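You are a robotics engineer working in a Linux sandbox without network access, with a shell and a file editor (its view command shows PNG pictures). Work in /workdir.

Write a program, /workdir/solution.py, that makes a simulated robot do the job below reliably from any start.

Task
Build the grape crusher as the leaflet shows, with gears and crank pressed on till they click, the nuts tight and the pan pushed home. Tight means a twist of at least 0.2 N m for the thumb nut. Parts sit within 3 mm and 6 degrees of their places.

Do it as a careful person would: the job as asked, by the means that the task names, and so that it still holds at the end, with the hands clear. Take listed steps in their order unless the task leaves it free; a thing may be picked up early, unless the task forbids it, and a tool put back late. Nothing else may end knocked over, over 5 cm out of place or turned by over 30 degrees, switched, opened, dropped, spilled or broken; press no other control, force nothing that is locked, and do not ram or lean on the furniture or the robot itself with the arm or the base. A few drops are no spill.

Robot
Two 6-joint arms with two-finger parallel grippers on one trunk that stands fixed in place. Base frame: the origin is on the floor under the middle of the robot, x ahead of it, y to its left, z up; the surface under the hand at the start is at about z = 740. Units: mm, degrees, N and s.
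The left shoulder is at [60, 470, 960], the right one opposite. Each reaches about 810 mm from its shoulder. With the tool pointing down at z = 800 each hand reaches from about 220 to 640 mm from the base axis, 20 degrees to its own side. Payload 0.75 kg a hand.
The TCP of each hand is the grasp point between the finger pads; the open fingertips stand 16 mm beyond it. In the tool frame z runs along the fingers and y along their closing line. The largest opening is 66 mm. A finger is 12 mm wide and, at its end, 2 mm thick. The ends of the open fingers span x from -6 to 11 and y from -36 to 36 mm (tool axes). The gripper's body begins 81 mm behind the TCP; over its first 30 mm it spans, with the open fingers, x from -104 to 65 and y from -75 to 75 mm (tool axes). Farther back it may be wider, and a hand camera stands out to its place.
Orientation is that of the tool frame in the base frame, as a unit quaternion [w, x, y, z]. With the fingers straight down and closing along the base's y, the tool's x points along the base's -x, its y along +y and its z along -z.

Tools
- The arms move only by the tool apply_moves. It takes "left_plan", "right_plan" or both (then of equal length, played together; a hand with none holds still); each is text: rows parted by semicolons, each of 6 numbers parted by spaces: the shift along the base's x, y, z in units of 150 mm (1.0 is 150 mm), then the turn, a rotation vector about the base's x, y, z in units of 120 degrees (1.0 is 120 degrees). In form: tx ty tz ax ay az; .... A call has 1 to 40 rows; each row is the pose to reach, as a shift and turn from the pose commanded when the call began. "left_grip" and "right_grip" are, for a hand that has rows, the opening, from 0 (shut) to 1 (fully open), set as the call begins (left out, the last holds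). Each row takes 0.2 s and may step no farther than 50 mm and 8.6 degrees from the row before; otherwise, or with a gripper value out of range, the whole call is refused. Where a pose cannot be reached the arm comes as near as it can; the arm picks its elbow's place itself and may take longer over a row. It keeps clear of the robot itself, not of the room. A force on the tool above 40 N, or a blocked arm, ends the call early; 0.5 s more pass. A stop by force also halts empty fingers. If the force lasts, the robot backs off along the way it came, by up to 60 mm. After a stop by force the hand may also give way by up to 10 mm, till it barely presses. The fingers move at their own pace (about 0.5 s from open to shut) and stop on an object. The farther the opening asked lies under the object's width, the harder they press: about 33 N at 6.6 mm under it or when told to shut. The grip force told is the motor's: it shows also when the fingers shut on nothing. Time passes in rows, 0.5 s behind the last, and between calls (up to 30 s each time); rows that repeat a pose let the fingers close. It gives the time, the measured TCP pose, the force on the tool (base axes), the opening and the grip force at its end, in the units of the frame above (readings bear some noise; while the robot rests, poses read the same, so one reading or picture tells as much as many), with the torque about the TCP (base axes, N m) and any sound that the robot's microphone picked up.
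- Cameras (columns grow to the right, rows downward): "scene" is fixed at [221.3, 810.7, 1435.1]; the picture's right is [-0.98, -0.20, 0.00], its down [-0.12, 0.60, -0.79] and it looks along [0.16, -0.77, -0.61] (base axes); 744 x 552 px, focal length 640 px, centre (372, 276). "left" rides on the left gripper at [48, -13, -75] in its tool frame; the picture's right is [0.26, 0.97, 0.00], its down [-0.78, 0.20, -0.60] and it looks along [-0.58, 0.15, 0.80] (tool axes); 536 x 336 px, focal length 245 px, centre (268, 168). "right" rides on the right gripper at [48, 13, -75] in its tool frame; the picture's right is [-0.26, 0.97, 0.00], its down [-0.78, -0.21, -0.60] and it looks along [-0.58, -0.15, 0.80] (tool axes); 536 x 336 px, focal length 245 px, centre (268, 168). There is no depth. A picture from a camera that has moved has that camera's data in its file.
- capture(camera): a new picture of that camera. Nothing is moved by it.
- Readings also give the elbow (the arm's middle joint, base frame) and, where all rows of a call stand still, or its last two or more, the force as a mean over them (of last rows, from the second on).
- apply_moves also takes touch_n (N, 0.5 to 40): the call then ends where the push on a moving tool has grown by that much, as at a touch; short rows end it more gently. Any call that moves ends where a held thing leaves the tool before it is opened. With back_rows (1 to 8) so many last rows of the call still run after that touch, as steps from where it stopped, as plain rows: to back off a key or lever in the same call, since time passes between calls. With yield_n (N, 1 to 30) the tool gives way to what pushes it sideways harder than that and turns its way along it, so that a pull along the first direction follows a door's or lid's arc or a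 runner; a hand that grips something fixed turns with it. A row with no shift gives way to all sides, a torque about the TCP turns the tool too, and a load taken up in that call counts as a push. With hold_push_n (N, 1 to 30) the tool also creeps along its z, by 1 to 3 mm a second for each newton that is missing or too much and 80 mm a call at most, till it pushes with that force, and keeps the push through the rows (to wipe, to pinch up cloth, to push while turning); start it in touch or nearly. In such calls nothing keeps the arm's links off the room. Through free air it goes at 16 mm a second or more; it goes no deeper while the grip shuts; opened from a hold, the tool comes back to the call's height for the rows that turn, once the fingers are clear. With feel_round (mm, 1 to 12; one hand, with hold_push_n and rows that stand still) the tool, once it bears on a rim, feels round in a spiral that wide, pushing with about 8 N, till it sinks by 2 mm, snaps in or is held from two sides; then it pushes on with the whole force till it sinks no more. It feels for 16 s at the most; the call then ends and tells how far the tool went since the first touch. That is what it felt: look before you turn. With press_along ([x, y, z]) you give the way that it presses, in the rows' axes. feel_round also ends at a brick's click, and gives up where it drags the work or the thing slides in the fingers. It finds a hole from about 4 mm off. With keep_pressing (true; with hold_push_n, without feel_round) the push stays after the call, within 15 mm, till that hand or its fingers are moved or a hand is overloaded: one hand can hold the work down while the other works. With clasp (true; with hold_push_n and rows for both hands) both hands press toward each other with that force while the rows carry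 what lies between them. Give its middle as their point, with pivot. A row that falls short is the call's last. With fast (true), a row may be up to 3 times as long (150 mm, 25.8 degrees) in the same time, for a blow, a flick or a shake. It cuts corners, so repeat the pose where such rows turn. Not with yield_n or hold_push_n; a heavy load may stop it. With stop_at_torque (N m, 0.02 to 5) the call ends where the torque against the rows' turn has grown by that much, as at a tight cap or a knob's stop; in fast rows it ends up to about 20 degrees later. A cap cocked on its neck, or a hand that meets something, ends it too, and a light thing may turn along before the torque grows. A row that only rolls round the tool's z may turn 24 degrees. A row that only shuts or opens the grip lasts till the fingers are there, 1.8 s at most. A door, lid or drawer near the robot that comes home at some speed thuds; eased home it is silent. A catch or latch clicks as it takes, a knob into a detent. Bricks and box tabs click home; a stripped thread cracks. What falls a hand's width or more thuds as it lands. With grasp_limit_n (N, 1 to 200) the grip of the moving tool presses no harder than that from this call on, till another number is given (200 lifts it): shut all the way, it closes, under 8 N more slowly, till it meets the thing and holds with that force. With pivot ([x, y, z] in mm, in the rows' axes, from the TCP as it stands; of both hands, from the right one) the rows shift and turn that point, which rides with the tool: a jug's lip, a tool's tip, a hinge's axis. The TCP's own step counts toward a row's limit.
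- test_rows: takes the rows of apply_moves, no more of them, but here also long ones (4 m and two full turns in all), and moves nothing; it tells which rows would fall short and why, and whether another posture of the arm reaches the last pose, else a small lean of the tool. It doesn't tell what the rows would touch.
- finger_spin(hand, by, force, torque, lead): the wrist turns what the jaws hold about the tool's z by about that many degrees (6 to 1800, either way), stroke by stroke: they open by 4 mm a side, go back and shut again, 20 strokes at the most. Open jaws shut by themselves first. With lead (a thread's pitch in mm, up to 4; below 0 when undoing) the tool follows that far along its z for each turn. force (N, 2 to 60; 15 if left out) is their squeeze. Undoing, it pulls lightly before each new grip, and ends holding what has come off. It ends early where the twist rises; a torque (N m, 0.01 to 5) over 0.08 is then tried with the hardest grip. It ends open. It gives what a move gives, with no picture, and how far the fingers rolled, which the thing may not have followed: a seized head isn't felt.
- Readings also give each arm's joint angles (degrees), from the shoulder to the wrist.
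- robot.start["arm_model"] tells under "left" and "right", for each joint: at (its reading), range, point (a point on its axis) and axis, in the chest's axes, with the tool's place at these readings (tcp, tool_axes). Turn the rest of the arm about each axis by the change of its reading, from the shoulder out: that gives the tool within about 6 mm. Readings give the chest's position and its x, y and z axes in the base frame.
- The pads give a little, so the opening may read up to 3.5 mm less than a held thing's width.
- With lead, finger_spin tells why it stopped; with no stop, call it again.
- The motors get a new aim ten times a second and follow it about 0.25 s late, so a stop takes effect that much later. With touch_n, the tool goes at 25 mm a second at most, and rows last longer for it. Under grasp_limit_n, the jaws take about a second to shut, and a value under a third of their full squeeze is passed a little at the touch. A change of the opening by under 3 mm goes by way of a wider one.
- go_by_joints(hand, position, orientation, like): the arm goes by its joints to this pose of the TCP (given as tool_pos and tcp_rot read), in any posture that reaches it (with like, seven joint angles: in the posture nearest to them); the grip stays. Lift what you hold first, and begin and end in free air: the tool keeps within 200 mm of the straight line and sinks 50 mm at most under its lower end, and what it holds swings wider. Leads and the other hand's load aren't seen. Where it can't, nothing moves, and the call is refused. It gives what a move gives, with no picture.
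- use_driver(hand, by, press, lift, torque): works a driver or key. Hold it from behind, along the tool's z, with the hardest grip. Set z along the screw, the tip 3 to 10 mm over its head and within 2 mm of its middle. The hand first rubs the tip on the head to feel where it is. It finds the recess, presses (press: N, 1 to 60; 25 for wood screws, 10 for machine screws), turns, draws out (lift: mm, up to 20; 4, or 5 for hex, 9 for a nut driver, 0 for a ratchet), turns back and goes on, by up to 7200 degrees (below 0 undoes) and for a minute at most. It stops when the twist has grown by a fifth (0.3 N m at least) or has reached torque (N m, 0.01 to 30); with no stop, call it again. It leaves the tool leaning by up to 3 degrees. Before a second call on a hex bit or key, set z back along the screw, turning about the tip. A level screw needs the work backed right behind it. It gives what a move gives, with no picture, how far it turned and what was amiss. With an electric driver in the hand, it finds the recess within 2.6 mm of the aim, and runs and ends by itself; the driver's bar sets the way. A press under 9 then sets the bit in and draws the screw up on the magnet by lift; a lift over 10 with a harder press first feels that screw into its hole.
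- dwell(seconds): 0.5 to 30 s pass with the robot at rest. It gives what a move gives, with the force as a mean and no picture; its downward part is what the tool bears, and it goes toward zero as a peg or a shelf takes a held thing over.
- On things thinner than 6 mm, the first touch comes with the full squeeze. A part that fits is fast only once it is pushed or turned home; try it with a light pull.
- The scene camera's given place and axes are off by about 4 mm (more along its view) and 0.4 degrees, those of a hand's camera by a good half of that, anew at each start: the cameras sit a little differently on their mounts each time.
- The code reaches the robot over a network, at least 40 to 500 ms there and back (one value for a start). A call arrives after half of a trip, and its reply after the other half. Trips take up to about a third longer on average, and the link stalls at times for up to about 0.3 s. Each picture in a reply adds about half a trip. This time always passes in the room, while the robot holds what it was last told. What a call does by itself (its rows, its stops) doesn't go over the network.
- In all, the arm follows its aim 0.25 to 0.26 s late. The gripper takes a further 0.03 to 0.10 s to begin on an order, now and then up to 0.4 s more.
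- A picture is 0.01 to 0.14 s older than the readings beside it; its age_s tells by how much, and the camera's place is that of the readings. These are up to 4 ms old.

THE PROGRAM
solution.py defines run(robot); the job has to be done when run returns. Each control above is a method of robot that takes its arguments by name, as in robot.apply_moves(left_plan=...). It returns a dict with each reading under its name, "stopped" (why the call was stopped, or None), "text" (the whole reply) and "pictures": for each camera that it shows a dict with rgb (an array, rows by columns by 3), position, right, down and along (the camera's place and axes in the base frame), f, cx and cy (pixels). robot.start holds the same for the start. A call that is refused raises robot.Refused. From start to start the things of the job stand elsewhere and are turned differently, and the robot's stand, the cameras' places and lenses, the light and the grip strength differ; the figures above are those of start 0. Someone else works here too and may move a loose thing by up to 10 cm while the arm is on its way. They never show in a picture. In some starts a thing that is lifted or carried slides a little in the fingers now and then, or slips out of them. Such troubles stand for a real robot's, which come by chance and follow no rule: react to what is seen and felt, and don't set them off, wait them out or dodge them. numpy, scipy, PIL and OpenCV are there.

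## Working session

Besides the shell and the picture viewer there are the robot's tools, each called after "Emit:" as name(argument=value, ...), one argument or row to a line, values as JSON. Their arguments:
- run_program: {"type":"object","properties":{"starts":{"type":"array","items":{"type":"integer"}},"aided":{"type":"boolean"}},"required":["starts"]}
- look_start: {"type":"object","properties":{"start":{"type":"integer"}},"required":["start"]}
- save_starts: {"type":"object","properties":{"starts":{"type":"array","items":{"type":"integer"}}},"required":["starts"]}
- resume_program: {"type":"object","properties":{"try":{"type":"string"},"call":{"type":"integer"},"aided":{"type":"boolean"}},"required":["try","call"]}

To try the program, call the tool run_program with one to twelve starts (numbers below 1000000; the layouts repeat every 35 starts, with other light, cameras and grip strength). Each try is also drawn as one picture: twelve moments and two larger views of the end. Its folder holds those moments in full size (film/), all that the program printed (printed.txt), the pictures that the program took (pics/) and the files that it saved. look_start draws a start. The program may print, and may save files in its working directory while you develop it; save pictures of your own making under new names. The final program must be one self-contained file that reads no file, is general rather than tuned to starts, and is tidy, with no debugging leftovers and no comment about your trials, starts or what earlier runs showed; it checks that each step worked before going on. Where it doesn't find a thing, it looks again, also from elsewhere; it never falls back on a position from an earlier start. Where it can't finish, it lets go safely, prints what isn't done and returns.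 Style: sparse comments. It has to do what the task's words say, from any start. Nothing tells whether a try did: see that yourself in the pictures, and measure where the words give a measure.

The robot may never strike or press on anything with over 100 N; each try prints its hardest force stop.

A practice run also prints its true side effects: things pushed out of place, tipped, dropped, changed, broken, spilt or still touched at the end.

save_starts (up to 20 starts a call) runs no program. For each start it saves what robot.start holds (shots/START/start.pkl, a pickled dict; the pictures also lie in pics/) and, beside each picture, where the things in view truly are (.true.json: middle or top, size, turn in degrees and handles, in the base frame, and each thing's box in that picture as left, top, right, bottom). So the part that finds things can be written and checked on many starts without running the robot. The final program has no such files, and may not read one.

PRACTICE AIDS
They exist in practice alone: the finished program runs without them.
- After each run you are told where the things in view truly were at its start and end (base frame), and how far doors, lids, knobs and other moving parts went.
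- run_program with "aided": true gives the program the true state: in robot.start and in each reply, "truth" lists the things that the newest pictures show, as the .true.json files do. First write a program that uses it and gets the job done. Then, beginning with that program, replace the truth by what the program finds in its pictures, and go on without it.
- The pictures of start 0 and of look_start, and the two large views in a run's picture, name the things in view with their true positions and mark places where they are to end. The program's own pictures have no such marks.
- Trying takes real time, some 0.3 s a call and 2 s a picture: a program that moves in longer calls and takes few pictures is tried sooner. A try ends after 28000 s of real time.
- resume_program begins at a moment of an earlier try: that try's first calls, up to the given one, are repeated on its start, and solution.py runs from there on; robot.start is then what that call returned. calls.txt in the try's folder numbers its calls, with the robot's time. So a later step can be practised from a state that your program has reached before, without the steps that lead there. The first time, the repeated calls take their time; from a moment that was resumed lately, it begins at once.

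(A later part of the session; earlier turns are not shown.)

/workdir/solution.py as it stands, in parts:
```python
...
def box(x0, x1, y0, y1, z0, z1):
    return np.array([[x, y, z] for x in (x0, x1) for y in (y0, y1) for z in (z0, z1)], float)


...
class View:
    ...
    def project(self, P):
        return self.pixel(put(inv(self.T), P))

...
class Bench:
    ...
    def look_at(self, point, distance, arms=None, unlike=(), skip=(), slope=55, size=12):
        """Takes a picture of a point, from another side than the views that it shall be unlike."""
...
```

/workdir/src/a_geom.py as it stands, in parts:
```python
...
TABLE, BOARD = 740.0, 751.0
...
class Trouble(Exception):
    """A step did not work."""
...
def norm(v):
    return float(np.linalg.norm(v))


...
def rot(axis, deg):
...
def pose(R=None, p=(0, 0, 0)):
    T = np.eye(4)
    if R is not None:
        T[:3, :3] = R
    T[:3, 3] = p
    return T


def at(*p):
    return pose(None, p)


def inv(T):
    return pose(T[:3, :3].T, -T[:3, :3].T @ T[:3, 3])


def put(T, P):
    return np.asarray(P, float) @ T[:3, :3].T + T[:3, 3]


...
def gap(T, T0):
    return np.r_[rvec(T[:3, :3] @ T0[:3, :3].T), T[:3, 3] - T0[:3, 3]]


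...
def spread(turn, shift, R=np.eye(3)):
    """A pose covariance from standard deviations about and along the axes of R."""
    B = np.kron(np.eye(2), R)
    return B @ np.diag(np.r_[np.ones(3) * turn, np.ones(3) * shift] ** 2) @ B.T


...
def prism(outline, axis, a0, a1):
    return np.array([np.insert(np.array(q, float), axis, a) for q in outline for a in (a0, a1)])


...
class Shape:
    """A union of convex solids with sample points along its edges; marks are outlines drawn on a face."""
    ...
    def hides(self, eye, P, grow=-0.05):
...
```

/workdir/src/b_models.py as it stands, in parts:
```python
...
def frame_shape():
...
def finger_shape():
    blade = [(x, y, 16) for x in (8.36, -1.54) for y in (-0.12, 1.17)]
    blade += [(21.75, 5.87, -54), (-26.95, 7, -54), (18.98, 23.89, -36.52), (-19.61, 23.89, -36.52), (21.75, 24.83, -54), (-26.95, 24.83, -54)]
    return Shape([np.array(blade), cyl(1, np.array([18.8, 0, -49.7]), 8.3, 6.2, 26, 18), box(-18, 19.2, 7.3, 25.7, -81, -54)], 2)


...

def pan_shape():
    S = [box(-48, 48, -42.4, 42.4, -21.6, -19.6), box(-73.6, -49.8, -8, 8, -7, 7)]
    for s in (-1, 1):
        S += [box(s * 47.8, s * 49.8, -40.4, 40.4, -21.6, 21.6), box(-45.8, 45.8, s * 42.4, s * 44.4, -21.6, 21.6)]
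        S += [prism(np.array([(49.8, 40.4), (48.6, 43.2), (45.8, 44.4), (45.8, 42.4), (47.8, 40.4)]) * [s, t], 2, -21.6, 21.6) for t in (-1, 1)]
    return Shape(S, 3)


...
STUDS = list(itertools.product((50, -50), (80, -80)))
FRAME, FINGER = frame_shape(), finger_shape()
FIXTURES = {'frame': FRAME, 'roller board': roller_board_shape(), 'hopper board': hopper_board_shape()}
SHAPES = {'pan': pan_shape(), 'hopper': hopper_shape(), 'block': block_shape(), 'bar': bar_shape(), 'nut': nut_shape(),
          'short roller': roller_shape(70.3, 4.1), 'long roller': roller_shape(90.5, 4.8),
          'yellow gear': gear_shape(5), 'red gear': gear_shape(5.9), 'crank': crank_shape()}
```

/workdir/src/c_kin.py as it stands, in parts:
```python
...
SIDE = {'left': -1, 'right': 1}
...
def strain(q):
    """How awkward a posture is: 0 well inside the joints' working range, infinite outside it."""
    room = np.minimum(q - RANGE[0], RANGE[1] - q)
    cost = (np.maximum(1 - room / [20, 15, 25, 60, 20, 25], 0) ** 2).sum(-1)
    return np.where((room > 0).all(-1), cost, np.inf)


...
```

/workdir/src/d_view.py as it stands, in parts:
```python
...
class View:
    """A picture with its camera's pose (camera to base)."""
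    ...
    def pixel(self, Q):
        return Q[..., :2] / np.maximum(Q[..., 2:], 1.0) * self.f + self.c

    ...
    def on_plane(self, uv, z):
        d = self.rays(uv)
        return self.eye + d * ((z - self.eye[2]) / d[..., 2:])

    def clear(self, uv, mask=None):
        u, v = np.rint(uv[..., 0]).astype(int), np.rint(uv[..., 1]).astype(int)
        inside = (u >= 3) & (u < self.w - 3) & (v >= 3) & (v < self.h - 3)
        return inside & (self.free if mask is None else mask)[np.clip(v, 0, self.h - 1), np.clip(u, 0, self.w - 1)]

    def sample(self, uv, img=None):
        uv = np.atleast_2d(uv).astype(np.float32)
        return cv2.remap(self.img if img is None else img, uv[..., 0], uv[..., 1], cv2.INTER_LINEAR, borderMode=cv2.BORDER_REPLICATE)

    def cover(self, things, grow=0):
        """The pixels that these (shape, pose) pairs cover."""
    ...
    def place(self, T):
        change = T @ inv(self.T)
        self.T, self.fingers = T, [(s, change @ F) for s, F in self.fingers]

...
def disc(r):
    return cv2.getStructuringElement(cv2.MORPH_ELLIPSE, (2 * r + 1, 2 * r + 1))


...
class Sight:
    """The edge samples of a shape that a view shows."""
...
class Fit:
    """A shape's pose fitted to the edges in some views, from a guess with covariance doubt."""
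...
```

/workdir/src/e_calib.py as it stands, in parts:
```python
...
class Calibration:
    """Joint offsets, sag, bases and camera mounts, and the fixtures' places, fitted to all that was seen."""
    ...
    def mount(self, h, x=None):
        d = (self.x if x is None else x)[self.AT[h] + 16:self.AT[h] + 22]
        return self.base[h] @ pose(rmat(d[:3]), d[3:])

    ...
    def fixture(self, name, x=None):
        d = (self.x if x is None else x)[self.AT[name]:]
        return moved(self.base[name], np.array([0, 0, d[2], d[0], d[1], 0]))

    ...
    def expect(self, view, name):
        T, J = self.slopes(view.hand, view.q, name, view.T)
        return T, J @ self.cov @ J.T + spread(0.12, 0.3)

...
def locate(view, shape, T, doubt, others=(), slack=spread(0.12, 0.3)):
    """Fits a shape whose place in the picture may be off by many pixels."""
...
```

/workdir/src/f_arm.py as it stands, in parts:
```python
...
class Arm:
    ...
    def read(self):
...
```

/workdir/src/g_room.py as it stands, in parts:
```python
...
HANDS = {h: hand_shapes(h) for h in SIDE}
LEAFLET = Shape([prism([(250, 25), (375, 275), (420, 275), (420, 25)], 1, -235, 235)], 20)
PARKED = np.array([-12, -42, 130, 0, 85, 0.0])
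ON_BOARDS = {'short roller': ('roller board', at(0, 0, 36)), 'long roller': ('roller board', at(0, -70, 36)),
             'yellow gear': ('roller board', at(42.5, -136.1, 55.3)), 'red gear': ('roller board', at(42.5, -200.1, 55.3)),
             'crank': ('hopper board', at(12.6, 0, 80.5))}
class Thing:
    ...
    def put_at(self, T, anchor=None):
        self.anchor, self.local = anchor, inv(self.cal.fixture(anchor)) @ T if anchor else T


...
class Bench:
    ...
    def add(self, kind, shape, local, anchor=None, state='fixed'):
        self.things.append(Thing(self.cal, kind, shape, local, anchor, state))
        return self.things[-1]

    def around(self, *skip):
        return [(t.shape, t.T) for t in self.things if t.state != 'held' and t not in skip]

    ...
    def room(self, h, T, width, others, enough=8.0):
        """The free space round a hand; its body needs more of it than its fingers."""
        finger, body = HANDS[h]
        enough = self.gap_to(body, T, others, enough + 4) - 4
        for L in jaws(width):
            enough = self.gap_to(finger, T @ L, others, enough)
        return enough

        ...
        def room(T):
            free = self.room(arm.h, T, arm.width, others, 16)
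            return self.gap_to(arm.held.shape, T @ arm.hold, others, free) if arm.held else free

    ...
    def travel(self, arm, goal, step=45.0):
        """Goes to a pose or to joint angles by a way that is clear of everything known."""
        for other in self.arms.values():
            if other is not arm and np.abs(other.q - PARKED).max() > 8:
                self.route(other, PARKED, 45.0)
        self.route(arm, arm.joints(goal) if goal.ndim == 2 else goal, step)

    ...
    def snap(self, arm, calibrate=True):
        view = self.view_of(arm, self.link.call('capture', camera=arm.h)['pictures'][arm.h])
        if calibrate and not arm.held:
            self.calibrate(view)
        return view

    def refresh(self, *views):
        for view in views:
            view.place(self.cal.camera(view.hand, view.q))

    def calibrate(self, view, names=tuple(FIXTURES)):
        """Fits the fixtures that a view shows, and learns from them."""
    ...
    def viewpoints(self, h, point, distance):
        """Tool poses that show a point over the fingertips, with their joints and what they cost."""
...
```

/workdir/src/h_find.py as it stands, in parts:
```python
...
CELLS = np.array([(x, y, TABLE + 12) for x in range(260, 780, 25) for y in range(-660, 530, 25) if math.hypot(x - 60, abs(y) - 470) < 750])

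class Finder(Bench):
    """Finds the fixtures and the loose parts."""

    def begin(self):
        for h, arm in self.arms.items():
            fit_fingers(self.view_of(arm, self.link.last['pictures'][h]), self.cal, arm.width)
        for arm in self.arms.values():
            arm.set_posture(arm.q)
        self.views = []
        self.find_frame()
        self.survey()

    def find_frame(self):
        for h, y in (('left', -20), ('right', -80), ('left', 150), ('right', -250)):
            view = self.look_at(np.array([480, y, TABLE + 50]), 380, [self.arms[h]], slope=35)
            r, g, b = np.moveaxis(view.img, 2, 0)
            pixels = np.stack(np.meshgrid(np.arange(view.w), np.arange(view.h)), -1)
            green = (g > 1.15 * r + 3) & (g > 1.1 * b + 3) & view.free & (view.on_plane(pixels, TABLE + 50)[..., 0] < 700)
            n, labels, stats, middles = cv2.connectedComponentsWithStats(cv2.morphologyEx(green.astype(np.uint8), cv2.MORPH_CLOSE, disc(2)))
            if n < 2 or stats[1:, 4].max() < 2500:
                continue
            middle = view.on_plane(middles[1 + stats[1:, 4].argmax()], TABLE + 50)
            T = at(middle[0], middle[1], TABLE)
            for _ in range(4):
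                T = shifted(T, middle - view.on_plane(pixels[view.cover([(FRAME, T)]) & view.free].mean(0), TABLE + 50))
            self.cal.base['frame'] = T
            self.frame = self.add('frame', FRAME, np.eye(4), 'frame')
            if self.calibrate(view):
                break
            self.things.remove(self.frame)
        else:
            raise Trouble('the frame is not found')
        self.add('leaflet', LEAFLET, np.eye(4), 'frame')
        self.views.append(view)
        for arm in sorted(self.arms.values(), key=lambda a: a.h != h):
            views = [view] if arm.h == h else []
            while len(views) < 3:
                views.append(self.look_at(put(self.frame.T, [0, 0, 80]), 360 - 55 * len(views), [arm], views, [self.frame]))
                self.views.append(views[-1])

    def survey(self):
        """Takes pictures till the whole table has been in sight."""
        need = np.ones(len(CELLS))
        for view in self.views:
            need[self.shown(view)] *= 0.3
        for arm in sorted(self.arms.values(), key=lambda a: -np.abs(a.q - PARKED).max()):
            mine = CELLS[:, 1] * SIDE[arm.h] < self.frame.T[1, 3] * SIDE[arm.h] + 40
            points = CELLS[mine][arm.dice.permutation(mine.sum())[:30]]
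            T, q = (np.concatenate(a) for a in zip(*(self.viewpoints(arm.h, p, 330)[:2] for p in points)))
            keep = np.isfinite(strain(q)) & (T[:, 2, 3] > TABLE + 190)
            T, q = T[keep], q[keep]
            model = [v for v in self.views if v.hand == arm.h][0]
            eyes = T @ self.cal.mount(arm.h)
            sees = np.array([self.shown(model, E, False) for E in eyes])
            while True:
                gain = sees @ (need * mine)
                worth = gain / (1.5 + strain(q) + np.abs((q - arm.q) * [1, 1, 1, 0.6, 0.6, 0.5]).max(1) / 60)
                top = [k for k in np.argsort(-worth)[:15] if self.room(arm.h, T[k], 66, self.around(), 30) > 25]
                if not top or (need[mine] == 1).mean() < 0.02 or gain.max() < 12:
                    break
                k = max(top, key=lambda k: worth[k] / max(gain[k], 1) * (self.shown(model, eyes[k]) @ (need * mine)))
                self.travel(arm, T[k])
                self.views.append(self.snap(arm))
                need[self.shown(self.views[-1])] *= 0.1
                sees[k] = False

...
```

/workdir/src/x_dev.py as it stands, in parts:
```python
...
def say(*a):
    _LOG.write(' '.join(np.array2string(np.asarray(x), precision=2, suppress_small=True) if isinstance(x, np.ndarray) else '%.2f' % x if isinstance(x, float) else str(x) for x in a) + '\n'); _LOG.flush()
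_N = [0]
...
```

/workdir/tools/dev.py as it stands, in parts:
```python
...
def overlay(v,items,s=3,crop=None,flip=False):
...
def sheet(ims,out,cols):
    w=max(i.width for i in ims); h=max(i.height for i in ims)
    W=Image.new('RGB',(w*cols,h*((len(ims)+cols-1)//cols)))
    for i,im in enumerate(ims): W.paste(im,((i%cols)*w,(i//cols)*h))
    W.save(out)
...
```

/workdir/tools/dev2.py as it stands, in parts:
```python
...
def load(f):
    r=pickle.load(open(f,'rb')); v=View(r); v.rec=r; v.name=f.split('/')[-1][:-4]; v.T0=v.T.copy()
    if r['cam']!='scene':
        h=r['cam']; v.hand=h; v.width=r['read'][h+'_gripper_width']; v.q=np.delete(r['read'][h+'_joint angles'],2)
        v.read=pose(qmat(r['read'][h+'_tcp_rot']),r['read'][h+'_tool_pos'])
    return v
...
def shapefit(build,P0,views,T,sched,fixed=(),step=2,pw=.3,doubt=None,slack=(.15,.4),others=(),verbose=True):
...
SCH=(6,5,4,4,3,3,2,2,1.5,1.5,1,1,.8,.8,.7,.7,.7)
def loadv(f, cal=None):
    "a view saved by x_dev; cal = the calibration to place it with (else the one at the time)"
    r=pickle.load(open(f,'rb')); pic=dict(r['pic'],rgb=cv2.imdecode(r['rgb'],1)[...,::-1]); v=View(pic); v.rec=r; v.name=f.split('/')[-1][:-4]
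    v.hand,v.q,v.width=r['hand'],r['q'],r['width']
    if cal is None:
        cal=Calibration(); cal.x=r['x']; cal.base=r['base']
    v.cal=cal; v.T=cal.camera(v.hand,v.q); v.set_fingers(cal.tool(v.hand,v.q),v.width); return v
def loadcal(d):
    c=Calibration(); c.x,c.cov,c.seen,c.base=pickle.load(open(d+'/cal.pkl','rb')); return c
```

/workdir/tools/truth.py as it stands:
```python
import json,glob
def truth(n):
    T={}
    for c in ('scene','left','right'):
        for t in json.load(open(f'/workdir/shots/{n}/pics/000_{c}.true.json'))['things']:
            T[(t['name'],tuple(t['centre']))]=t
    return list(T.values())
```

View /workdir/v/a.png

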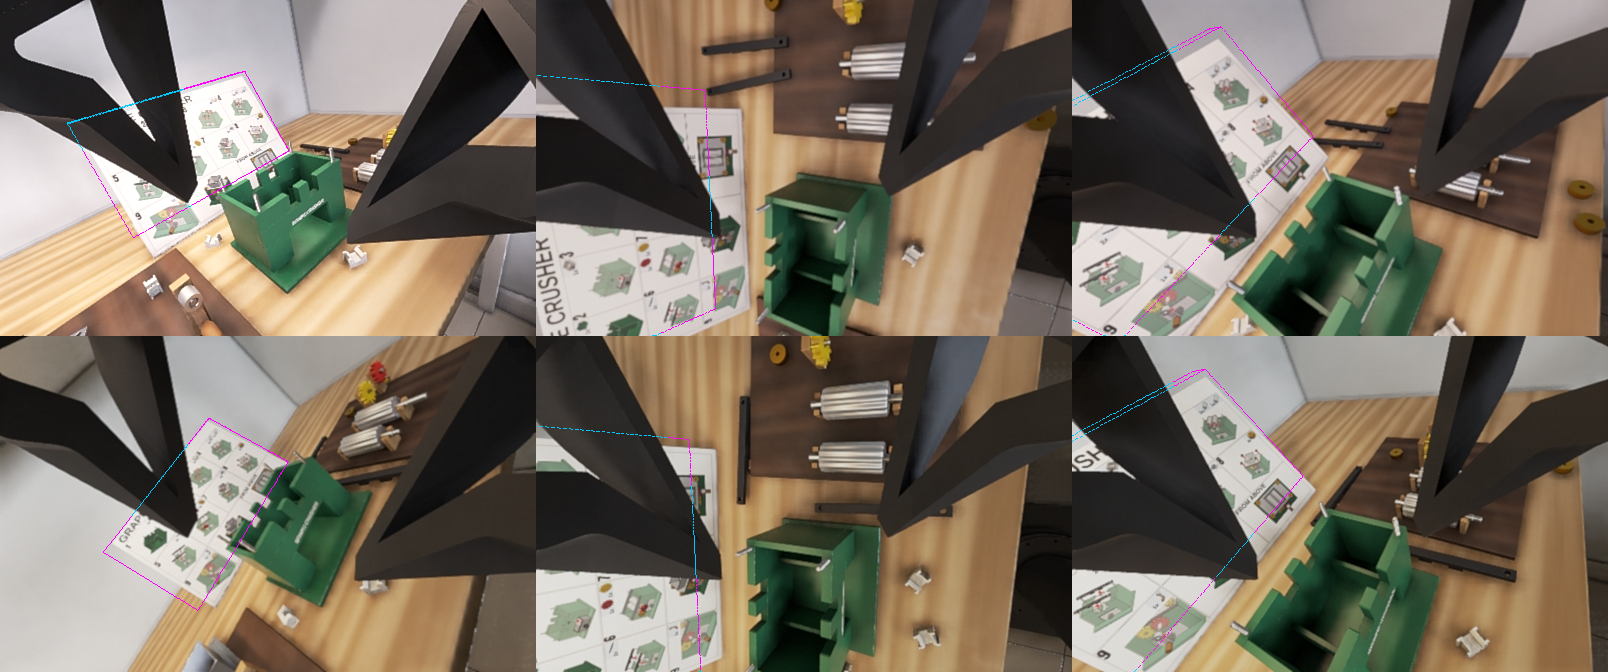

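```bash
cd /workdir && cat > tools/d4.py <<'EOF'
exec(open('/workdir/tools/dev2.py').read())
def build(p):
    a=math.radians(p['lean']); u=np.array([math.cos(a),0,math.sin(a)]); n=np.array([math.sin(a),0,-math.cos(a)])
    return [np.array([Z*p['z0']+u*l+Y*y*p['w']+n*t for l in (0,p['h']) for y in (-1,1) for t in (0,1.5)])],[]
ims=[]
for d,x in (('runs/016_start6',175),('runs/016_start1',200)):
    c=loadcal(d); F=c.fixture('frame')
    vs=[loadv(f,c) for f in sorted(glob.glob(d+'/v*.pkl'))[2:20]]
    p,sh,Ts,T=shapefit(build,dict(lean=50,z0=6,h=310,w=215),vs,F@at(x,0,0),(12,12,10,10,8,8,6,6)+SCH,pw=.03,step=6,doubt=spread([.01,.01,4],[25,25,.01]),others=[(FRAME,F)])
    print(inv(F)@T)
    for k in (0,3,4): ims.append(overlay(vs[k],[(sh,Ts[k])],1,None,True))
sheet(ims,'v/a.png',3)
EOF
python3 tools/d4.py
```

```text
{'lean': 59.7, 'z0': 4.9, 'h': 276.4, 'w': 210.9} [0.74 0.92 0.91 0.82 0.76 0.   0.87 0.   0.   0.88 0.   0.91 0.86 0.82 0.   0.92 0.  ] [-0.   -0.    2.16  0.71  8.58 -0.  ]
[[  1.    -0.04  -0.   175.75]
 [  0.04   1.     0.     8.58]
 [  0.    -0.     1.    -0.  ]
 [  0.     0.     0.     1.  ]]
{'lean': 45.8, 'z0': 6.7, 'h': 344.5, 'w': 212.0} [0.47 0.66 0.8  0.82 0.58 0.   0.83 0.   0.66 0.   0.86 0.92 0.55 0.83 0.91 0.   0.   0.9 ] [-0.    0.   -0.44  6.21 -5.35 -0.  ]
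[[  1.     0.01   0.   206.18]
 [ -0.01   1.     0.    -5.39]
 [ -0.    -0.     1.    -0.  ]
 [  0.     0.     0.     1.  ]]
```

View /workdir/v/a.png

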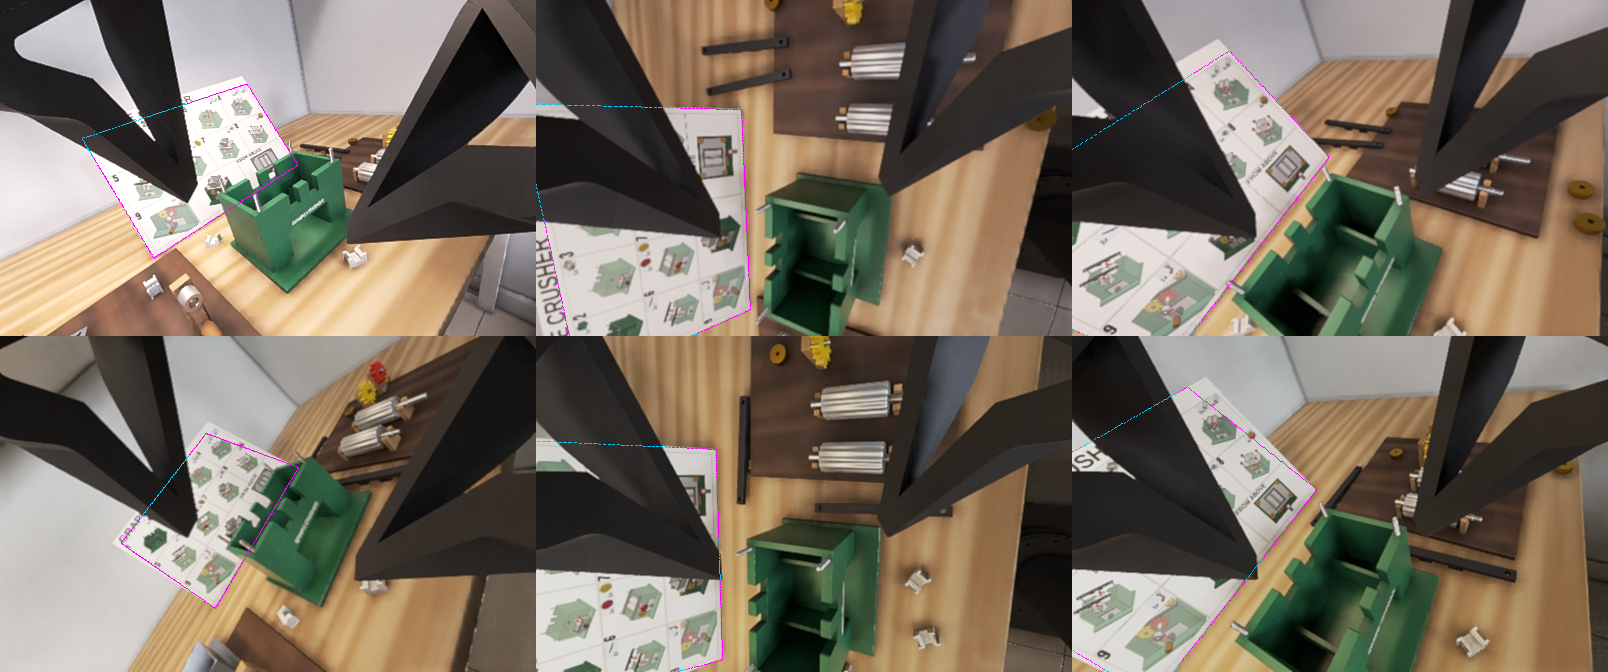

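```bash
cd /workdir && cat > tools/d5.py <<'EOF'
exec(open('/workdir/tools/dev2.py').read())
from truth import truth
a=math.radians(60); u=np.array([math.cos(a),0,math.sin(a)]); n=np.array([math.sin(a),0,-math.cos(a)])
L=Shape([np.array([Z*4+u*l+Y*y*211+n*t for l in (0,300) for y in (-1,1) for t in (0,1.5)])],8)
out=[]
for s in range(35):
    st=pickle.load(open(f'shots/{s}/start.pkl','rb')); v=View(st['pictures']['scene'])
    r,g,b=np.moveaxis(v.img,2,0); px=np.stack(np.meshgrid(np.arange(v.w),np.arange(v.h)),-1); P=v.on_plane(px,790)
    m=((g>1.15*r+3)&(g>1.1*b+3)&(P[...,0]<640)&(P[...,0]>300)&(abs(P[...,1])<330)).astype(np.uint8)
    k,lab,stt,mid=cv2.connectedComponentsWithStats(cv2.morphologyEx(m,cv2.MORPH_CLOSE,disc(2))); c=v.on_plane(mid[1+stt[1:,4].argmax()],790)
    f=locate(v,FRAME,at(c[0]+5,c[1],740),spread([.3,.3,2],[15,15,3]))
    l=max((locate(v,L,f.T@at(190,0,0)@pose(rot(Z,a)),spread([.3,.3,2],[20,20,3]),[(FRAME,f.T)]) for a in (-5,0,5)),key=lambda f:f.support)
    d=gap(l.T,f.T); print(s,f.T[:2,3].round(),round(f.support,2),round(l.support,2),d[[2,3,4]].round(),end=' | ' if s%2==0 else '\n')
EOF
python3 tools/d5.py
```

```text
0 [478. -47.] 0.86 0.91 [ -4. 217.  -5.] | 1 [ 528. -151.] 0.8 0.9 [ -1. 208.  -7.]
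2 [482. -46.] 0.56 0.91 [  5. 175. -33.] | 3 [531.  -1.] 0.85 0.77 [ -8. 196.  -7.]
4 [522. -50.] 0.88 0.88 [  5. 221.  29.] | 5 [530. -96.] 0.74 0.9 [  8. 200. -14.]
6 [ 528. -100.] 0.71 0.89 [  2. 176.   8.] | 7 [536. -87.] 0.58 0.91 [  7. 204. -49.]
8 [524. -10.] 0.77 0.9 [ -3. 212.  37.] | 9 [524.  -8.] 0.54 0.76 [  2. 211.  10.]
10 [537. -51.] 0.84 0.9 [ -0. 190. -11.] | 11 [579. -55.] 0.86 0.87 [ -1. 203. -13.]
12 [538.  -2.] 0.66 0.71 [ -2. 197. -17.] | 13 [517.  26.] 0.37 0.75 [  2. 169. -66.]
14 [530.  -1.] 0.73 0.77 [ -1. 219.  15.] | 15 [574. -97.] 0.83 0.7 [ -4. 219.  13.]
16 [514.  58.] 0.63 0.79 [ -2. 218. -19.] | 17 [ 524. -162.] 0.42 0.47 [ -1. 215.  61.]
18 [478. -49.] 0.58 0.9 [ -7. 187.  27.] | 19 [522.  -3.] 0.51 0.87 [ -3. 208. -23.]
20 [527.   8.] 0.45 0.87 [  8. 182.  -0.] | 21 [529.   0.] 0.73 0.79 [ -1. 197. -20.]
22 [480.  57.] 0.78 0.75 [ -1. 213.  10.] | 23 [528.   0.] 0.76 0.91 [  3. 193. -45.]
24 [532.  38.] 0.84 0.73 [ -0. 197. -12.] | 25 [532.  47.] 0.84 0.9 [  5. 202. -15.]
26 [528.  57.] 0.47 0.44 [  3. 173.  -6.] | 27 [538.  -9.] 0.53 0.76 [ -1. 218.  -5.]
28 [482.  48.] 0.69 0.76 [  6. 220.  22.] | 29 [523. -85.] 0.73 0.91 [ -0. 181.  10.]
30 [482. -40.] 0.62 0.9 [ -3. 205.  16.] | 31 [485.  13.] 0.27 0.76 [ -8. 208. -52.]
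32 [523.   9.] 0.48 0.89 [  0. 184.  13.] | 33 [ 651. -100.] 0.32 0.13 [  4. 161.  31.]
34 [ 477. -154.] 0.86 0.9 [ -7. 174.   6.] | 
```

```bash
cd /workdir && python3 - <<'EOF'
import re
s=open('src/g_room.py').read()
s=s.replace("LEAFLET = Shape([prism([(250, 25), (375, 275), (420, 275), (420, 25)], 1, -235, 235)], 20)\n","")
open('src/g_room.py','w').write(s)
s=open('src/b_models.py').read()
s=s.replace('''def pan_shape():''','''def leaflet_shape():
    shape = Shape([prism([(0, 4), (150, 264), (190, 4)], 1, -211, 211)], 8)
    shape.keep(shape.P[:, 0] < shape.P[:, 2] * 0.577)
    return shape


def pan_shape():''')
s=s.replace("FRAME, FINGER = frame_shape(), finger_shape()","FRAME, FINGER, LEAFLET = frame_shape(), finger_shape(), leaflet_shape()")
open('src/b_models.py','w').write(s)
s=open('src/h_find.py').read()
s=s[:s.index('    def survey(self):')]+'''    def survey(self, views):
        """Takes pictures till the whole table has been in sight."""
        need = np.ones(len(CELLS))
        for view in views:
            need[self.shown(view)] *= 0.3
        for arm in sorted(self.arms.values(), key=lambda a: -np.abs(a.q - PARKED).max()):
            mine = CELLS[:, 1] * SIDE[arm.h] < self.frame.T[1, 3] * SIDE[arm.h] + 40
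            points = CELLS[mine][arm.dice.permutation(mine.sum())[:30]]
            T, q = (np.concatenate(a) for a in zip(*(self.viewpoints(arm.h, p, 330)[:2] for p in points)))
            keep = np.isfinite(strain(q)) & (T[:, 2, 3] > TABLE + 190)
            T, q = T[keep], q[keep]
            model = [v for v in self.views if v.hand == arm.h][0]
            eyes = T @ self.cal.mount(arm.h)
            sees = np.array([self.shown(model, E, False) for E in eyes])
            for _ in range(9):
                effort = 1.5 + strain(q) + np.abs((q - arm.q) * [1, 1, 1, 0.6, 0.6, 0.5]).max(1) / 60
                top = [k for k in np.argsort(-(sees @ (need * mine)) / effort)[:30] if self.room(arm.h, T[k], 66, self.around(), 30) > 25]
                for k in top:
                    sees[k] = self.shown(model, eyes[k])
                k = max(top, key=lambda k: sees[k] @ (need * mine) / effort[k], default=None)
                if k is None or sees[k] @ (need * mine) < 6:
                    break
                self.travel(arm, T[k])
                views.append(self.snap(arm))
                need[self.shown(views[-1])] *= 0.1
                sees[k] = False
        return views

    def shown(self, view, eye=None, hiding=True):
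        """Which cells of the table a view shows well, or would show from another place."""
        eye = view.T if eye is None else eye
        Q = put(inv(eye), CELLS)
        far = np.linalg.norm(Q, axis=1)
        ok = view.clear(view.pixel(Q * [1.06, 1.1, 1])) & view.clear(view.pixel(Q)) & (Q[:, 2] > 50) & (Q[:, 2] < 390) & (eye[2, 3] - TABLE > 0.5 * far)
        for shape, T in self.around() if hiding else ():
            ok[ok] = ~shape.hides(put(inv(T), eye[:3, 3]), put(inv(T), CELLS[ok] + Z * 6))
        return ok

    def on_grid(self, view, z, hidden):
        """The pixel that shows each point of the grid at a height, and how well it does."""
        Q = put(inv(view.T), np.dstack([GRID, z + np.zeros(GRID.shape[:2])]))
        uv, far = view.pixel(Q), np.linalg.norm(Q, axis=2)
        return uv, view.clear(uv, view.free & ~view.cover(hidden, 2)) * (Q[..., 2] > 50) * ((view.eye[2] - TABLE) / far) ** 3 * (300 / far) ** 2

    def find_leaflet(self):
        others, T, doubt = self.around(self.leaflet), self.frame.T @ at(198, 0, 0), spread([0.3, 0.3, 3], [20, 30, 2])
        views = sorted(self.views, key=lambda v: -Sight(v, LEAFLET, T, others).share)[:3]
        guesses = [locate(v, LEAFLET, T @ pose(rot(Z, a)), doubt, others).T for v in views for a in (-5, 0, 5)]
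        fit = max((Fit(LEAFLET, views, U, doubt, (5, 4, 3, 2, 1.4, 1), others) for U in guesses), key=lambda f: f.support)
        if fit.support > 0.6:
            self.leaflet.put_at(fit.T, 'frame')

    def find_boards(self):
        votes, total = np.zeros((2,) + GRID.shape[:2])
        for view in self.views:
            uv, weight = self.on_grid(view, TABLE + 10, self.around())
            r, g, b = np.moveaxis(view.sample(uv), 2, 0)
            wood = (r > 1.2 * b) & (r > 1.08 * g) & (weight > 0)
            if wood.sum() > 500:
                votes += weight * wood * np.clip((0.66 - g / np.percentile(g[wood], 85)) / 0.08, -1, 1)
                total += weight
        votes /= total + 0.02
        for name, side in (('roller board', -1), ('hopper board', 1)):
            shape, found = FIXTURES[name], []
            for yaw in range(-16, 17):
                P = np.stack(np.mgrid[-75:76, -75:76] * 3.0, -1) @ rot(Z, yaw)[:2, :2]
                score = cv2.filter2D(votes, -1, (np.abs(P) < (shape.high - shape.mid)[:2]).all(2) * 1.0, borderType=cv2.BORDER_CONSTANT)
                k = np.unravel_index((score * ((GRID[..., 1] - self.frame.T[1, 3]) * side > 0)).argmax(), score.shape)
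                found.append((score[k], pose(rot(Z, yaw), [*GRID[k], TABLE]) @ at(*-shape.mid[:2], 0)))
            score, self.cal.base[name] = max(found, key=lambda f: f[0])
            if score < 2500:
                raise Trouble('the %s is not found' % name)
            self.add(name, shape, np.eye(4), name)
        for kind, (board, local) in ON_BOARDS.items():
            self.add(kind, SHAPES[kind], local, board, 'loose')
        for view in sorted(self.views, key=lambda v: -v.eye[2]):
            self.calibrate(view, ('roller board', 'hopper board'))
        self.refresh(*self.views)
'''
s=s.replace("        self.survey()\n","        self.find_leaflet()\n        self.survey(self.views)\n        self.find_boards()\n")
s=s.replace("self.add('leaflet', LEAFLET, np.eye(4), 'frame')","self.leaflet = self.add('leaflet', LEAFLET, at(170, 0, 0), 'frame')")
s=s.replace("\n\n\nclass Finder","\nGRID = np.stack(np.mgrid[240:860:3, -700:620:3], -1).astype(float)\n\n\nclass Finder")
open('src/h_find.py','w').write(s)
EOF
cat >> tools/dev2.py <<'EOF'
def bench(d,cls=None,calfile=True,k=-1):
    "an offline bench with the views of a run"
    b=(cls or Finder).__new__(cls or Finder); fs=sorted(glob.glob(d+'/v*.pkl'))
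    b.cal=loadcal(d); b.things=[]; b.all=[loadv(f,b.cal) for f in fs]; return b
EOF
cat > tools/d6.py <<'EOF'
exec(open('/workdir/tools/dev2.py').read())
_add = Calibration.add
def _caladd(self, view, name, fit):
    T = self.expect(view, name)[0]; _add(self, view, name, fit)
    print('    cal', view.name,name, 'sup %.2f size %d strain %.1f'%(fit.support,fit.size,fit.strain), gap(fit.T, T))
Calibration.add = _caladd
b=bench(sys.argv[1]); b.views=b.all[2:]
if len(b.views)>30: b.views=b.views[:14]+b.views[-6:]
b.frame=b.add('frame',FRAME,np.eye(4),'frame'); b.leaflet=b.add('leaflet',LEAFLET,at(170,0,0),'frame')
t=time.time(); V=b.views; b.views=V[:6]; b.find_leaflet(); b.views=V; print(time.time()-t,gap(b.leaflet.local,np.eye(4))); b.find_boards(); print(time.time()-t,b.cal.x[44:])
sheet([overlay(v,[(t.shape,t.T) for t in b.things],1,None,True) for v in b.views[::2][:9]],'v/a.png',3)
EOF
python3 tools/d6.py runs/016_start1 | tail -22;  python3 tools/d6.py runs/016_start6
```

```text
0.554685115814209 [ -0.15   0.16  -0.36 207.16  -5.92   1.29]
    cal v005 roller board sup 0.84 size 541 strain 0.2 [ 0.01 -0.    0.66 -1.25  1.    0.01]
    cal v006 roller board sup 0.84 size 592 strain 0.1 [ 0.01 -0.    0.04 -0.49 -0.11  0.04]
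    cal v009 roller board sup 0.73 size 612 strain 0.3 [-0.03  0.01 -0.03  0.17 -0.49 -0.03]
    cal v011 roller board sup 0.82 size 978 strain 0.3 [-0.03 -0.    0.1  -0.14 -0.31 -0.01]
    cal v008 roller board sup 0.80 size 914 strain 0.5 [-0.04 -0.01  0.11 -0.26 -0.26 -0.03]
    cal v048 hopper board sup 0.72 size 338 strain 7.1 [ -0.05  -0.02  -0.23 -22.17  -0.3    0.13]
    cal v013 roller board sup 0.86 size 735 strain 0.2 [-0.02 -0.   -0.05 -0.02  0.21 -0.02]
    cal v015 roller board sup 0.87 size 544 strain 0.1 [-0.01 -0.01 -0.04  0.05  0.12 -0.02]
    cal v007 roller board sup 0.86 size 549 strain 0.1 [-0.02 -0.02 -0.01 -0.06  0.15 -0.04]
    cal v052 hopper board sup 0.62 size 757 strain 4.0 [-0.22 -0.02 -0.35 -2.8   1.07  0.31]
    cal v010 roller board sup 0.81 size 736 strain 0.2 [-0.04 -0.01  0.04 -0.04 -0.1  -0.02]
    cal v047 roller board sup 0.86 size 837 strain 0.2 [-0.05 -0.03 -0.03 -0.07  0.11  0.05]
    cal v014 roller board sup 0.81 size 718 strain 0.2 [ 0.02  0.01 -0.01 -0.14  0.18  0.01]
    cal v012 roller board sup 0.83 size 578 strain 0.1 [-0.03  0.02 -0.02 -0.03  0.02 -0.01]
    cal v002 roller board sup 0.80 size 636 strain 1.1 [ 0.11 -0.12  0.13  0.76  0.06 -0.33]
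    cal v002 hopper board sup 0.83 size 237 strain 4.4 [ 0.16 -0.22 -0.04  1.76  0.87  0.57]
2.388862371444702 [ 42.73 -13.28   0.31  -1.03   0.1    0.75 -21.54   0.62  -0.56]
0.5646955966949463 [ -0.12  -0.06   2.18 176.65   8.5    0.87]
    cal v005 roller board sup 0.76 size 471 strain 2.1 [-0.02  0.    0.06 -0.1  12.18 -0.04]
    cal v006 roller board sup 0.82 size 635 strain 0.3 [ 0.    0.02  0.2   0.46 -0.24 -0.02]
    cal v003 roller board sup 0.86 size 248 strain 0.1 [-0.01 -0.02  0.05 -0.02 -0.38 -0.01]
    cal v003 hopper board sup 0.90 size 407 strain 0.2 [-0.01  0.02 -0.02  1.89 -2.13  0.05]
    cal v014 hopper board sup 0.69 size 626 strain 0.2 [ 0.01  0.02 -0.01 -0.76  0.36  0.03]
    cal v018 hopper board sup 0.79 size 528 strain 0.4 [-0.03  0.03 -0.01 -0.34  0.77  0.08]
    cal v015 hopper board sup 0.74 size 774 strain 0.2 [0.04 0.02 0.04 0.08 0.35 0.15]
    cal v008 roller board sup 0.76 size 819 strain 0.1 [-0.03 -0.01 -0.02  0.2  -0.08 -0.01]
    cal v013 roller board sup 0.84 size 778 strain 0.2 [-0.05 -0.03 -0.01  0.04  0.07  0.04]
    cal v012 roller board sup 0.78 size 1153 strain 0.2 [-0.04 -0.   -0.06  0.09  0.15 -0.15]
    cal v010 roller board sup 0.82 size 959 strain 0.2 [-0.01 -0.03 -0.03  0.27  0.23  0.02]
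    cal v004 hopper board sup 0.88 size 683 strain 0.2 [ 0.04  0.04  0.05 -0.07 -0.1   0.04]
    cal v017 hopper board sup 0.89 size 466 strain 0.0 [-0.    0.02 -0.03  0.11  0.02 -0.04]
    cal v002 hopper board sup 0.87 size 451 strain 0.0 [ 0.01 -0.    0.02 -0.06 -0.14 -0.  ]
    cal v009 roller board sup 0.82 size 953 strain 0.1 [-0.03 -0.03  0.01 -0.02  0.01 -0.08]
    cal v011 roller board sup 0.79 size 671 strain 0.3 [-0.04  0.01  0.02 -0.14 -0.21  0.01]
    cal v007 roller board sup 0.85 size 570 strain 0.1 [-0.03 -0.04  0.01  0.01  0.1   0.05]
2.068999767303467 [-1.2  28.2   0.28  0.29 11.28  0.22  1.09 -0.95  0.08]
```

View /workdir/v/a.png

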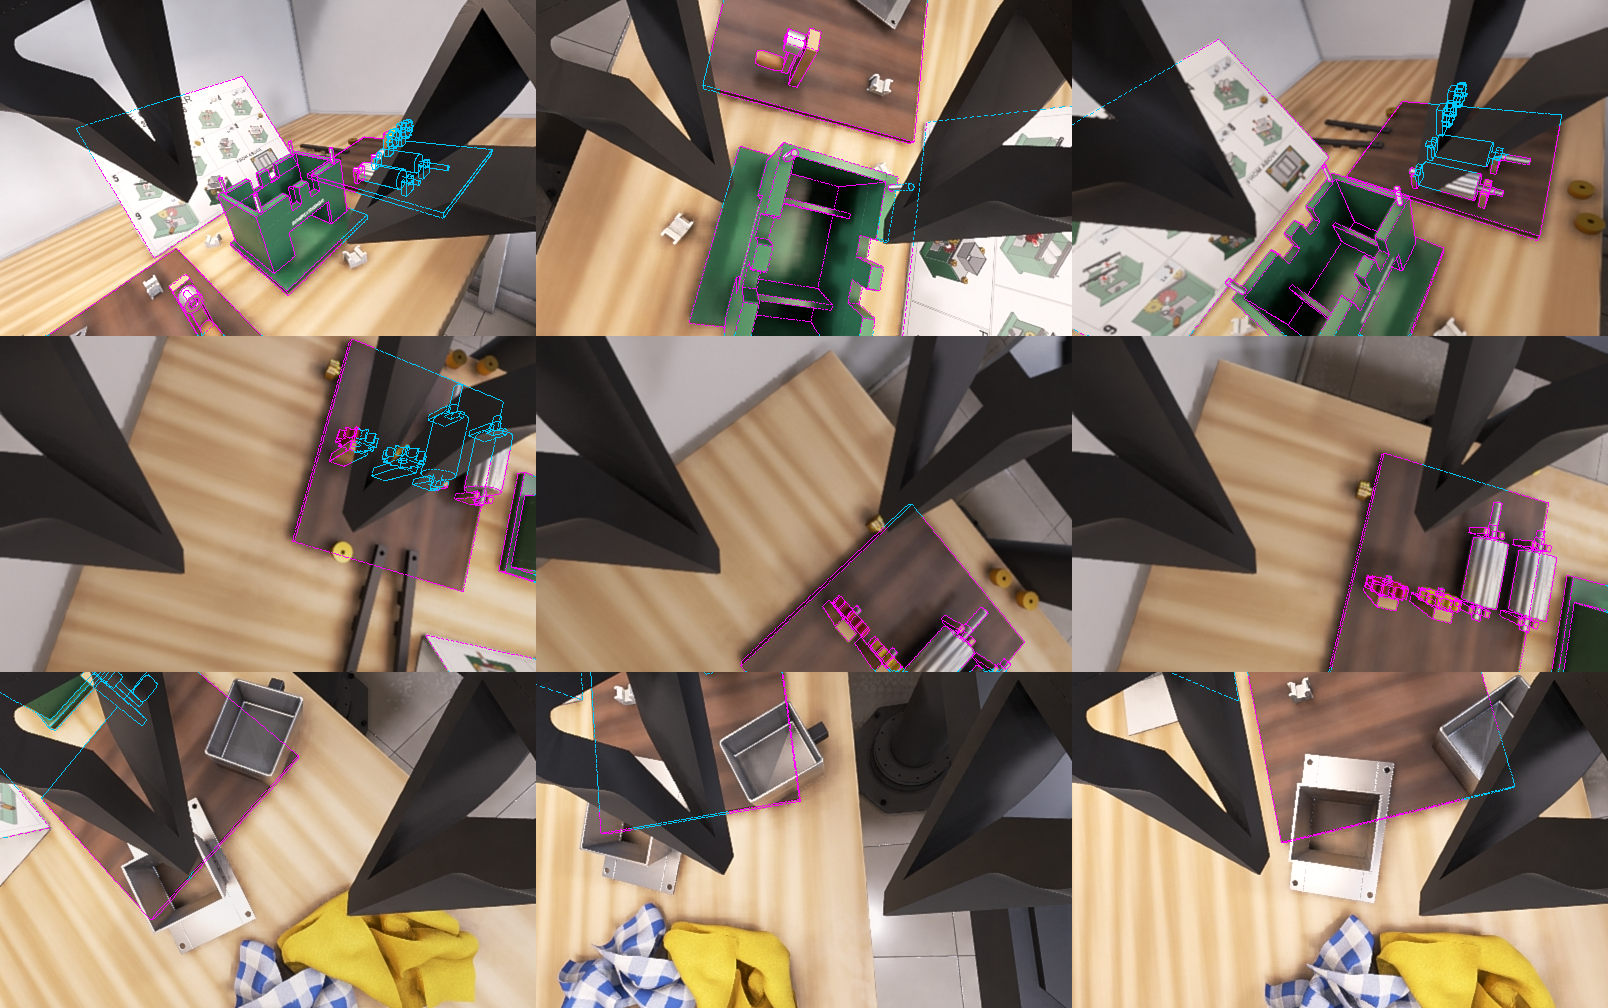

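```bash
cd /workdir && cat > tools/d7.py <<'EOF'
exec(open('/workdir/tools/dev2.py').read())
rows=[]
for d in sys.argv[1:]:
    b=bench(d); b.views=b.all[2:]
    if len(b.views)>30: b.views=b.views[:14]+b.views[-6:]
    b.frame=b.add('frame',FRAME,np.eye(4),'frame'); b.leaflet=b.add('leaflet',LEAFLET,at(170,0,0),'frame'); b.find_leaflet()
    acc=np.zeros(GRID.shape[:2]+(3,)); wt=np.zeros(GRID.shape[:2])
    for v in b.views:
        uv,w=b.on_grid(v,TABLE+10,b.around()); c=v.sample(uv); r,g,bl=np.moveaxis(c,2,0)
        wood=(r>1.2*bl)&(r>1.08*g)&(w>0); wood&=g>np.percentile(g[wood],60)
        L=np.log(c+6)-np.log(np.median(c[wood],0)+6); acc+=L*w[...,None]; wt+=w
    L=acc/np.maximum(wt,1e-6)[...,None]; r,g,bl=np.moveaxis(L,2,0)
    rows.append(np.hstack([(128+f*s).clip(0,255)[::-1,::-1] for f,s in ((g,100),(bl-r,180),(r+bl-2*g,350))]))
Image.fromarray(np.vstack(rows).astype(np.uint8)).resize((1600,int(1600*len(rows)*GRID.shape[0]/GRID.shape[1]/3))).save('v/a.png')
EOF
python3 tools/d7.py runs/016_start1 runs/016_start6
```

```text
(no output)
```

View /workdir/v/a.png

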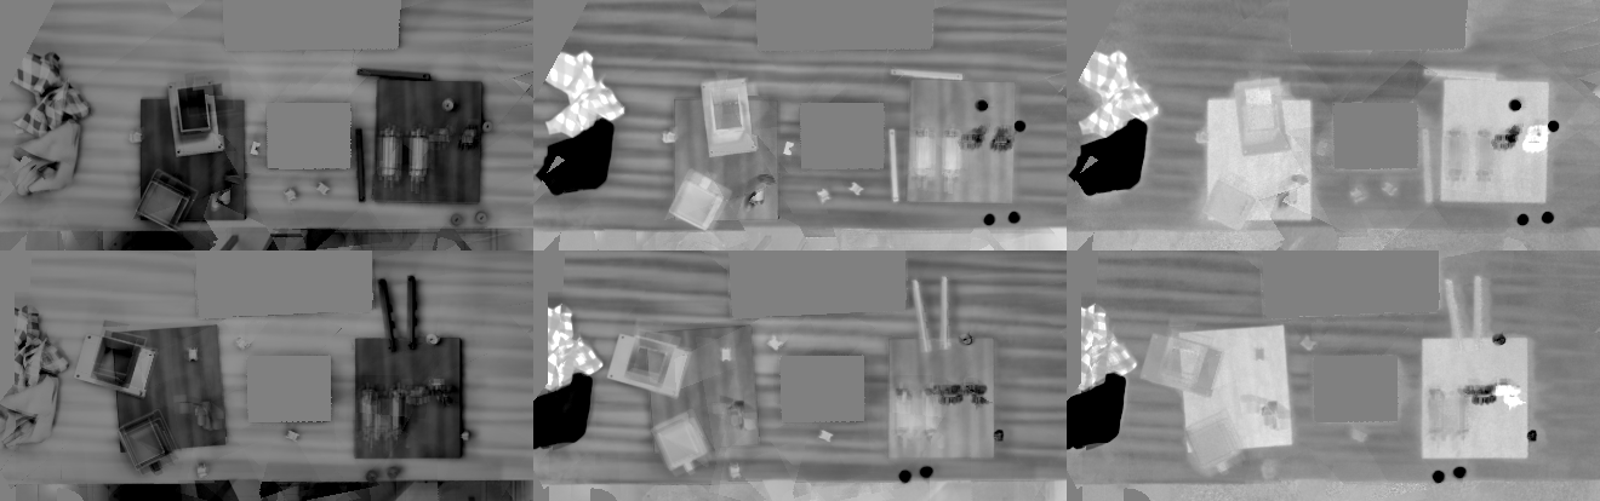

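```bash
cd /workdir && python3 - <<'EOF'
s=open('src/h_find.py').read()
a=s.index("    def on_grid("); b=s.index("    def find_leaflet")
s=s[:a]+'''    def mosaic(self, views, z, hidden):
        """The table seen from above at a height: lightness, blueness and purpleness against its wood, and how sure they are."""
        total, colour = np.zeros(GRID.shape[:2]), np.zeros(GRID.shape[:2] + (3,))
        for view in views:
            Q = put(inv(view.T), np.dstack([GRID, z + 0 * total]))
            uv, far = view.pixel(Q), np.linalg.norm(Q, axis=2)
            weight = view.clear(uv, view.free & ~view.cover(hidden, 2)) * (Q[..., 2] > 50) * ((view.eye[2] - TABLE) / far) ** 3 * (300 / far) ** 2
            colour += view.sample(uv, self.tints(view)) * weight[..., None]
            total += weight
        return (*np.moveaxis(colour / (total[..., None] + 1e-6), 2, 0), total / (total + 0.02))

    def tints(self, view):
        if view.hand not in self.wood:
            seen = np.vstack([v.sample(v.project(CELLS[self.shown(v)]))[0] for v in self.views if v.hand == view.hand and self.shown(v).any()])
            r, g, b = seen.T
            seen = seen[(r > 1.2 * b) & (r > 1.08 * g) & (2.2 * b > g)]
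            self.wood[view.hand] = np.median(seen[seen[:, 1] > np.percentile(seen[:, 1], 55)], 0)
        r, g, b = np.moveaxis(np.log((view.img + 6) / (self.wood[view.hand] + 6)), 2, 0)
        return np.dstack([g, b - r, r + b - 2 * g]).astype(np.float32)

'''+s[b:]
a=s.index("    def find_boards"); b=s.index("            self.add(name, shape, np.eye(4), name)")
s=s[:a]+'''    def find_boards(self):
        _, blue, purple, sure = self.mosaic(self.views, TABLE + 10, self.around())
        votes = np.clip((purple - 0.13) / 0.07, -1, 1) * sure * (blue < 0.3) * (purple > -0.25)
        for name, side in (('roller board', -1), ('hopper board', 1)):
            shape = FIXTURES[name]
            mine = (GRID[..., 1] - self.frame.T[1, 3]) * side > 0
            score, T = footprints(votes * mine, (shape.high - shape.mid)[:2], range(-16, 17), 0, 1)[0]
            if score < 0.3:
                raise Trouble('the %s is not found' % name)
            self.cal.base[name] = T @ at(*-shape.mid[:2], 0)
'''+s[b:]
s=s.replace("\n\n\nclass Finder",'''


def footprints(votes, half, yaws, rim, count):
    """The scores and poses of the rectangles on the grid that hold the most votes against a rim round them."""
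    n = int((norm(half) + rim) / 3) + 1
    scores = []
    for yaw in yaws:
        out = (np.abs(np.stack(np.mgrid[-n:n + 1, -n:n + 1] * 3.0, -1) @ rot(Z, yaw)[:2, :2]) - half).max(2)
        inside, outside = out < 0, (out > rim / 3) & (out < rim)
        scores.append(cv2.filter2D(votes, -1, inside / inside.sum() - outside / max(outside.sum(), 1), borderType=cv2.BORDER_CONSTANT))
    best, yaw, found = np.max(scores, 0), np.argmax(scores, 0), []
    for _ in range(count):
        k = np.unravel_index(best.argmax(), best.shape)
        found.append((best[k], pose(rot(Z, yaws[yaw[k]]), [*GRID[k], TABLE])))
        best[(np.abs((GRID - GRID[k]) @ found[-1][1][:2, :2]) < half + 7).all(2)] = -9
    return found


class Finder''')
s=s.replace("        self.views = []\n","        self.views, self.wood = [], {}\n")
open('src/h_find.py','w').write(s)
EOF
sed -i 's/b.cal=loadcal(d); b.things=\[\];/b.cal=loadcal(d); b.things=[]; b.wood={};/' tools/dev2.py
python3 tools/d6.py runs/016_start1 | awk 'NR<3||/hopper/||!/cal/';  python3 tools/d6.py runs/016_start6 | awk 'NR<3||!/cal/'
cat > src/t5.py <<'EOF'

def run(robot):
    b = Finder(robot); t0 = _time.process_time()
    all_truth = {}
    call = b.link.call
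    def keep(name, **k):
        r = call(name, **k)
        for t in r.get('truth') or []: all_truth[(t['name'], tuple(np.rint(np.array(t['centre']) / 6)))] = t
        return r
    b.link.call = keep
    b.begin()
    say('surveyed', len(b.views), 'cpu', _time.process_time() - t0, b.frame.T[:3, 3], b.cal.x[44:])
    first = _N[0]
    names = {'mash pan': 'pan', 'hopper': 'hopper', 'bearing block': 'block', 'clamp bar': 'bar', 'thumb nut': 'nut'}
    loose = [t for t in all_truth.values() if t['name'] in names]
    for t in loose:
        w, l, h = np.array(t['size']) / 2
        t['thing'] = b.add(names[t['name']], Shape([box(-w, w, -l, l, -h, h)], 5), pose(rot(Z, t['yaw']), t['centre']), None, 'loose')
    looks = []
    for t in sorted(loose, key=lambda t: t['centre'][1]):
        kind, views = names[t['name']], []
        for _ in range(2):
            try:
                views.append(b.look_at(np.array(t['centre']), {'pan': 230, 'hopper': 250, 'bar': 220}.get(kind, 150), None, views, [t['thing']], 60))
            except Trouble as e:
                say('trouble', kind, e)
        looks.append((kind, {k: v for k, v in t.items() if k != 'thing'}, [v.n for v in views]))
    pickle.dump((b.cal.x, b.cal.cov, b.cal.seen, b.cal.base), open('cal.pkl', 'wb'))
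    pickle.dump((first, looks), open('looks.pkl', 'wb'))
    print('views', first, _N[0], 'things', len(loose))
EOF
cat src/[a-k]_*.py src/x_dev.py src/t5.py > solution.py
```

```text
0.5574572086334229 [ -0.15   0.16  -0.36 207.16  -5.92   1.29]
0.6615042686462402 [ -0.12  -0.06   2.18 176.65   8.5    0.87]
    cal v005 roller board sup 0.81 size 418 strain 0.0 [-0.02 -0.    0.07 -0.23  0.52 -0.03]
2.325622320175171 [-1.15 29.17  0.33  0.51  0.23  0.28  0.96 -0.09  0.13]Traceback (most recent call last):
  File "/workdir/tools/d6.py", line 10, in <module>
    t=time.time(); V=b.views; b.views=V[:6]; b.find_leaflet(); b.views=V; print(time.time()-t,gap(b.leaflet.local,np.eye(4))); b.find_boards(); print(time.time()-t,b.cal.x[44:])
                                                                                                                               ~~~~~~~~~~~~~^^
  File "/workdir/src/h_find.py", line 141, in find_boards
    raise Trouble('the %s is not found' % name)
Trouble: the roller board is not found
```

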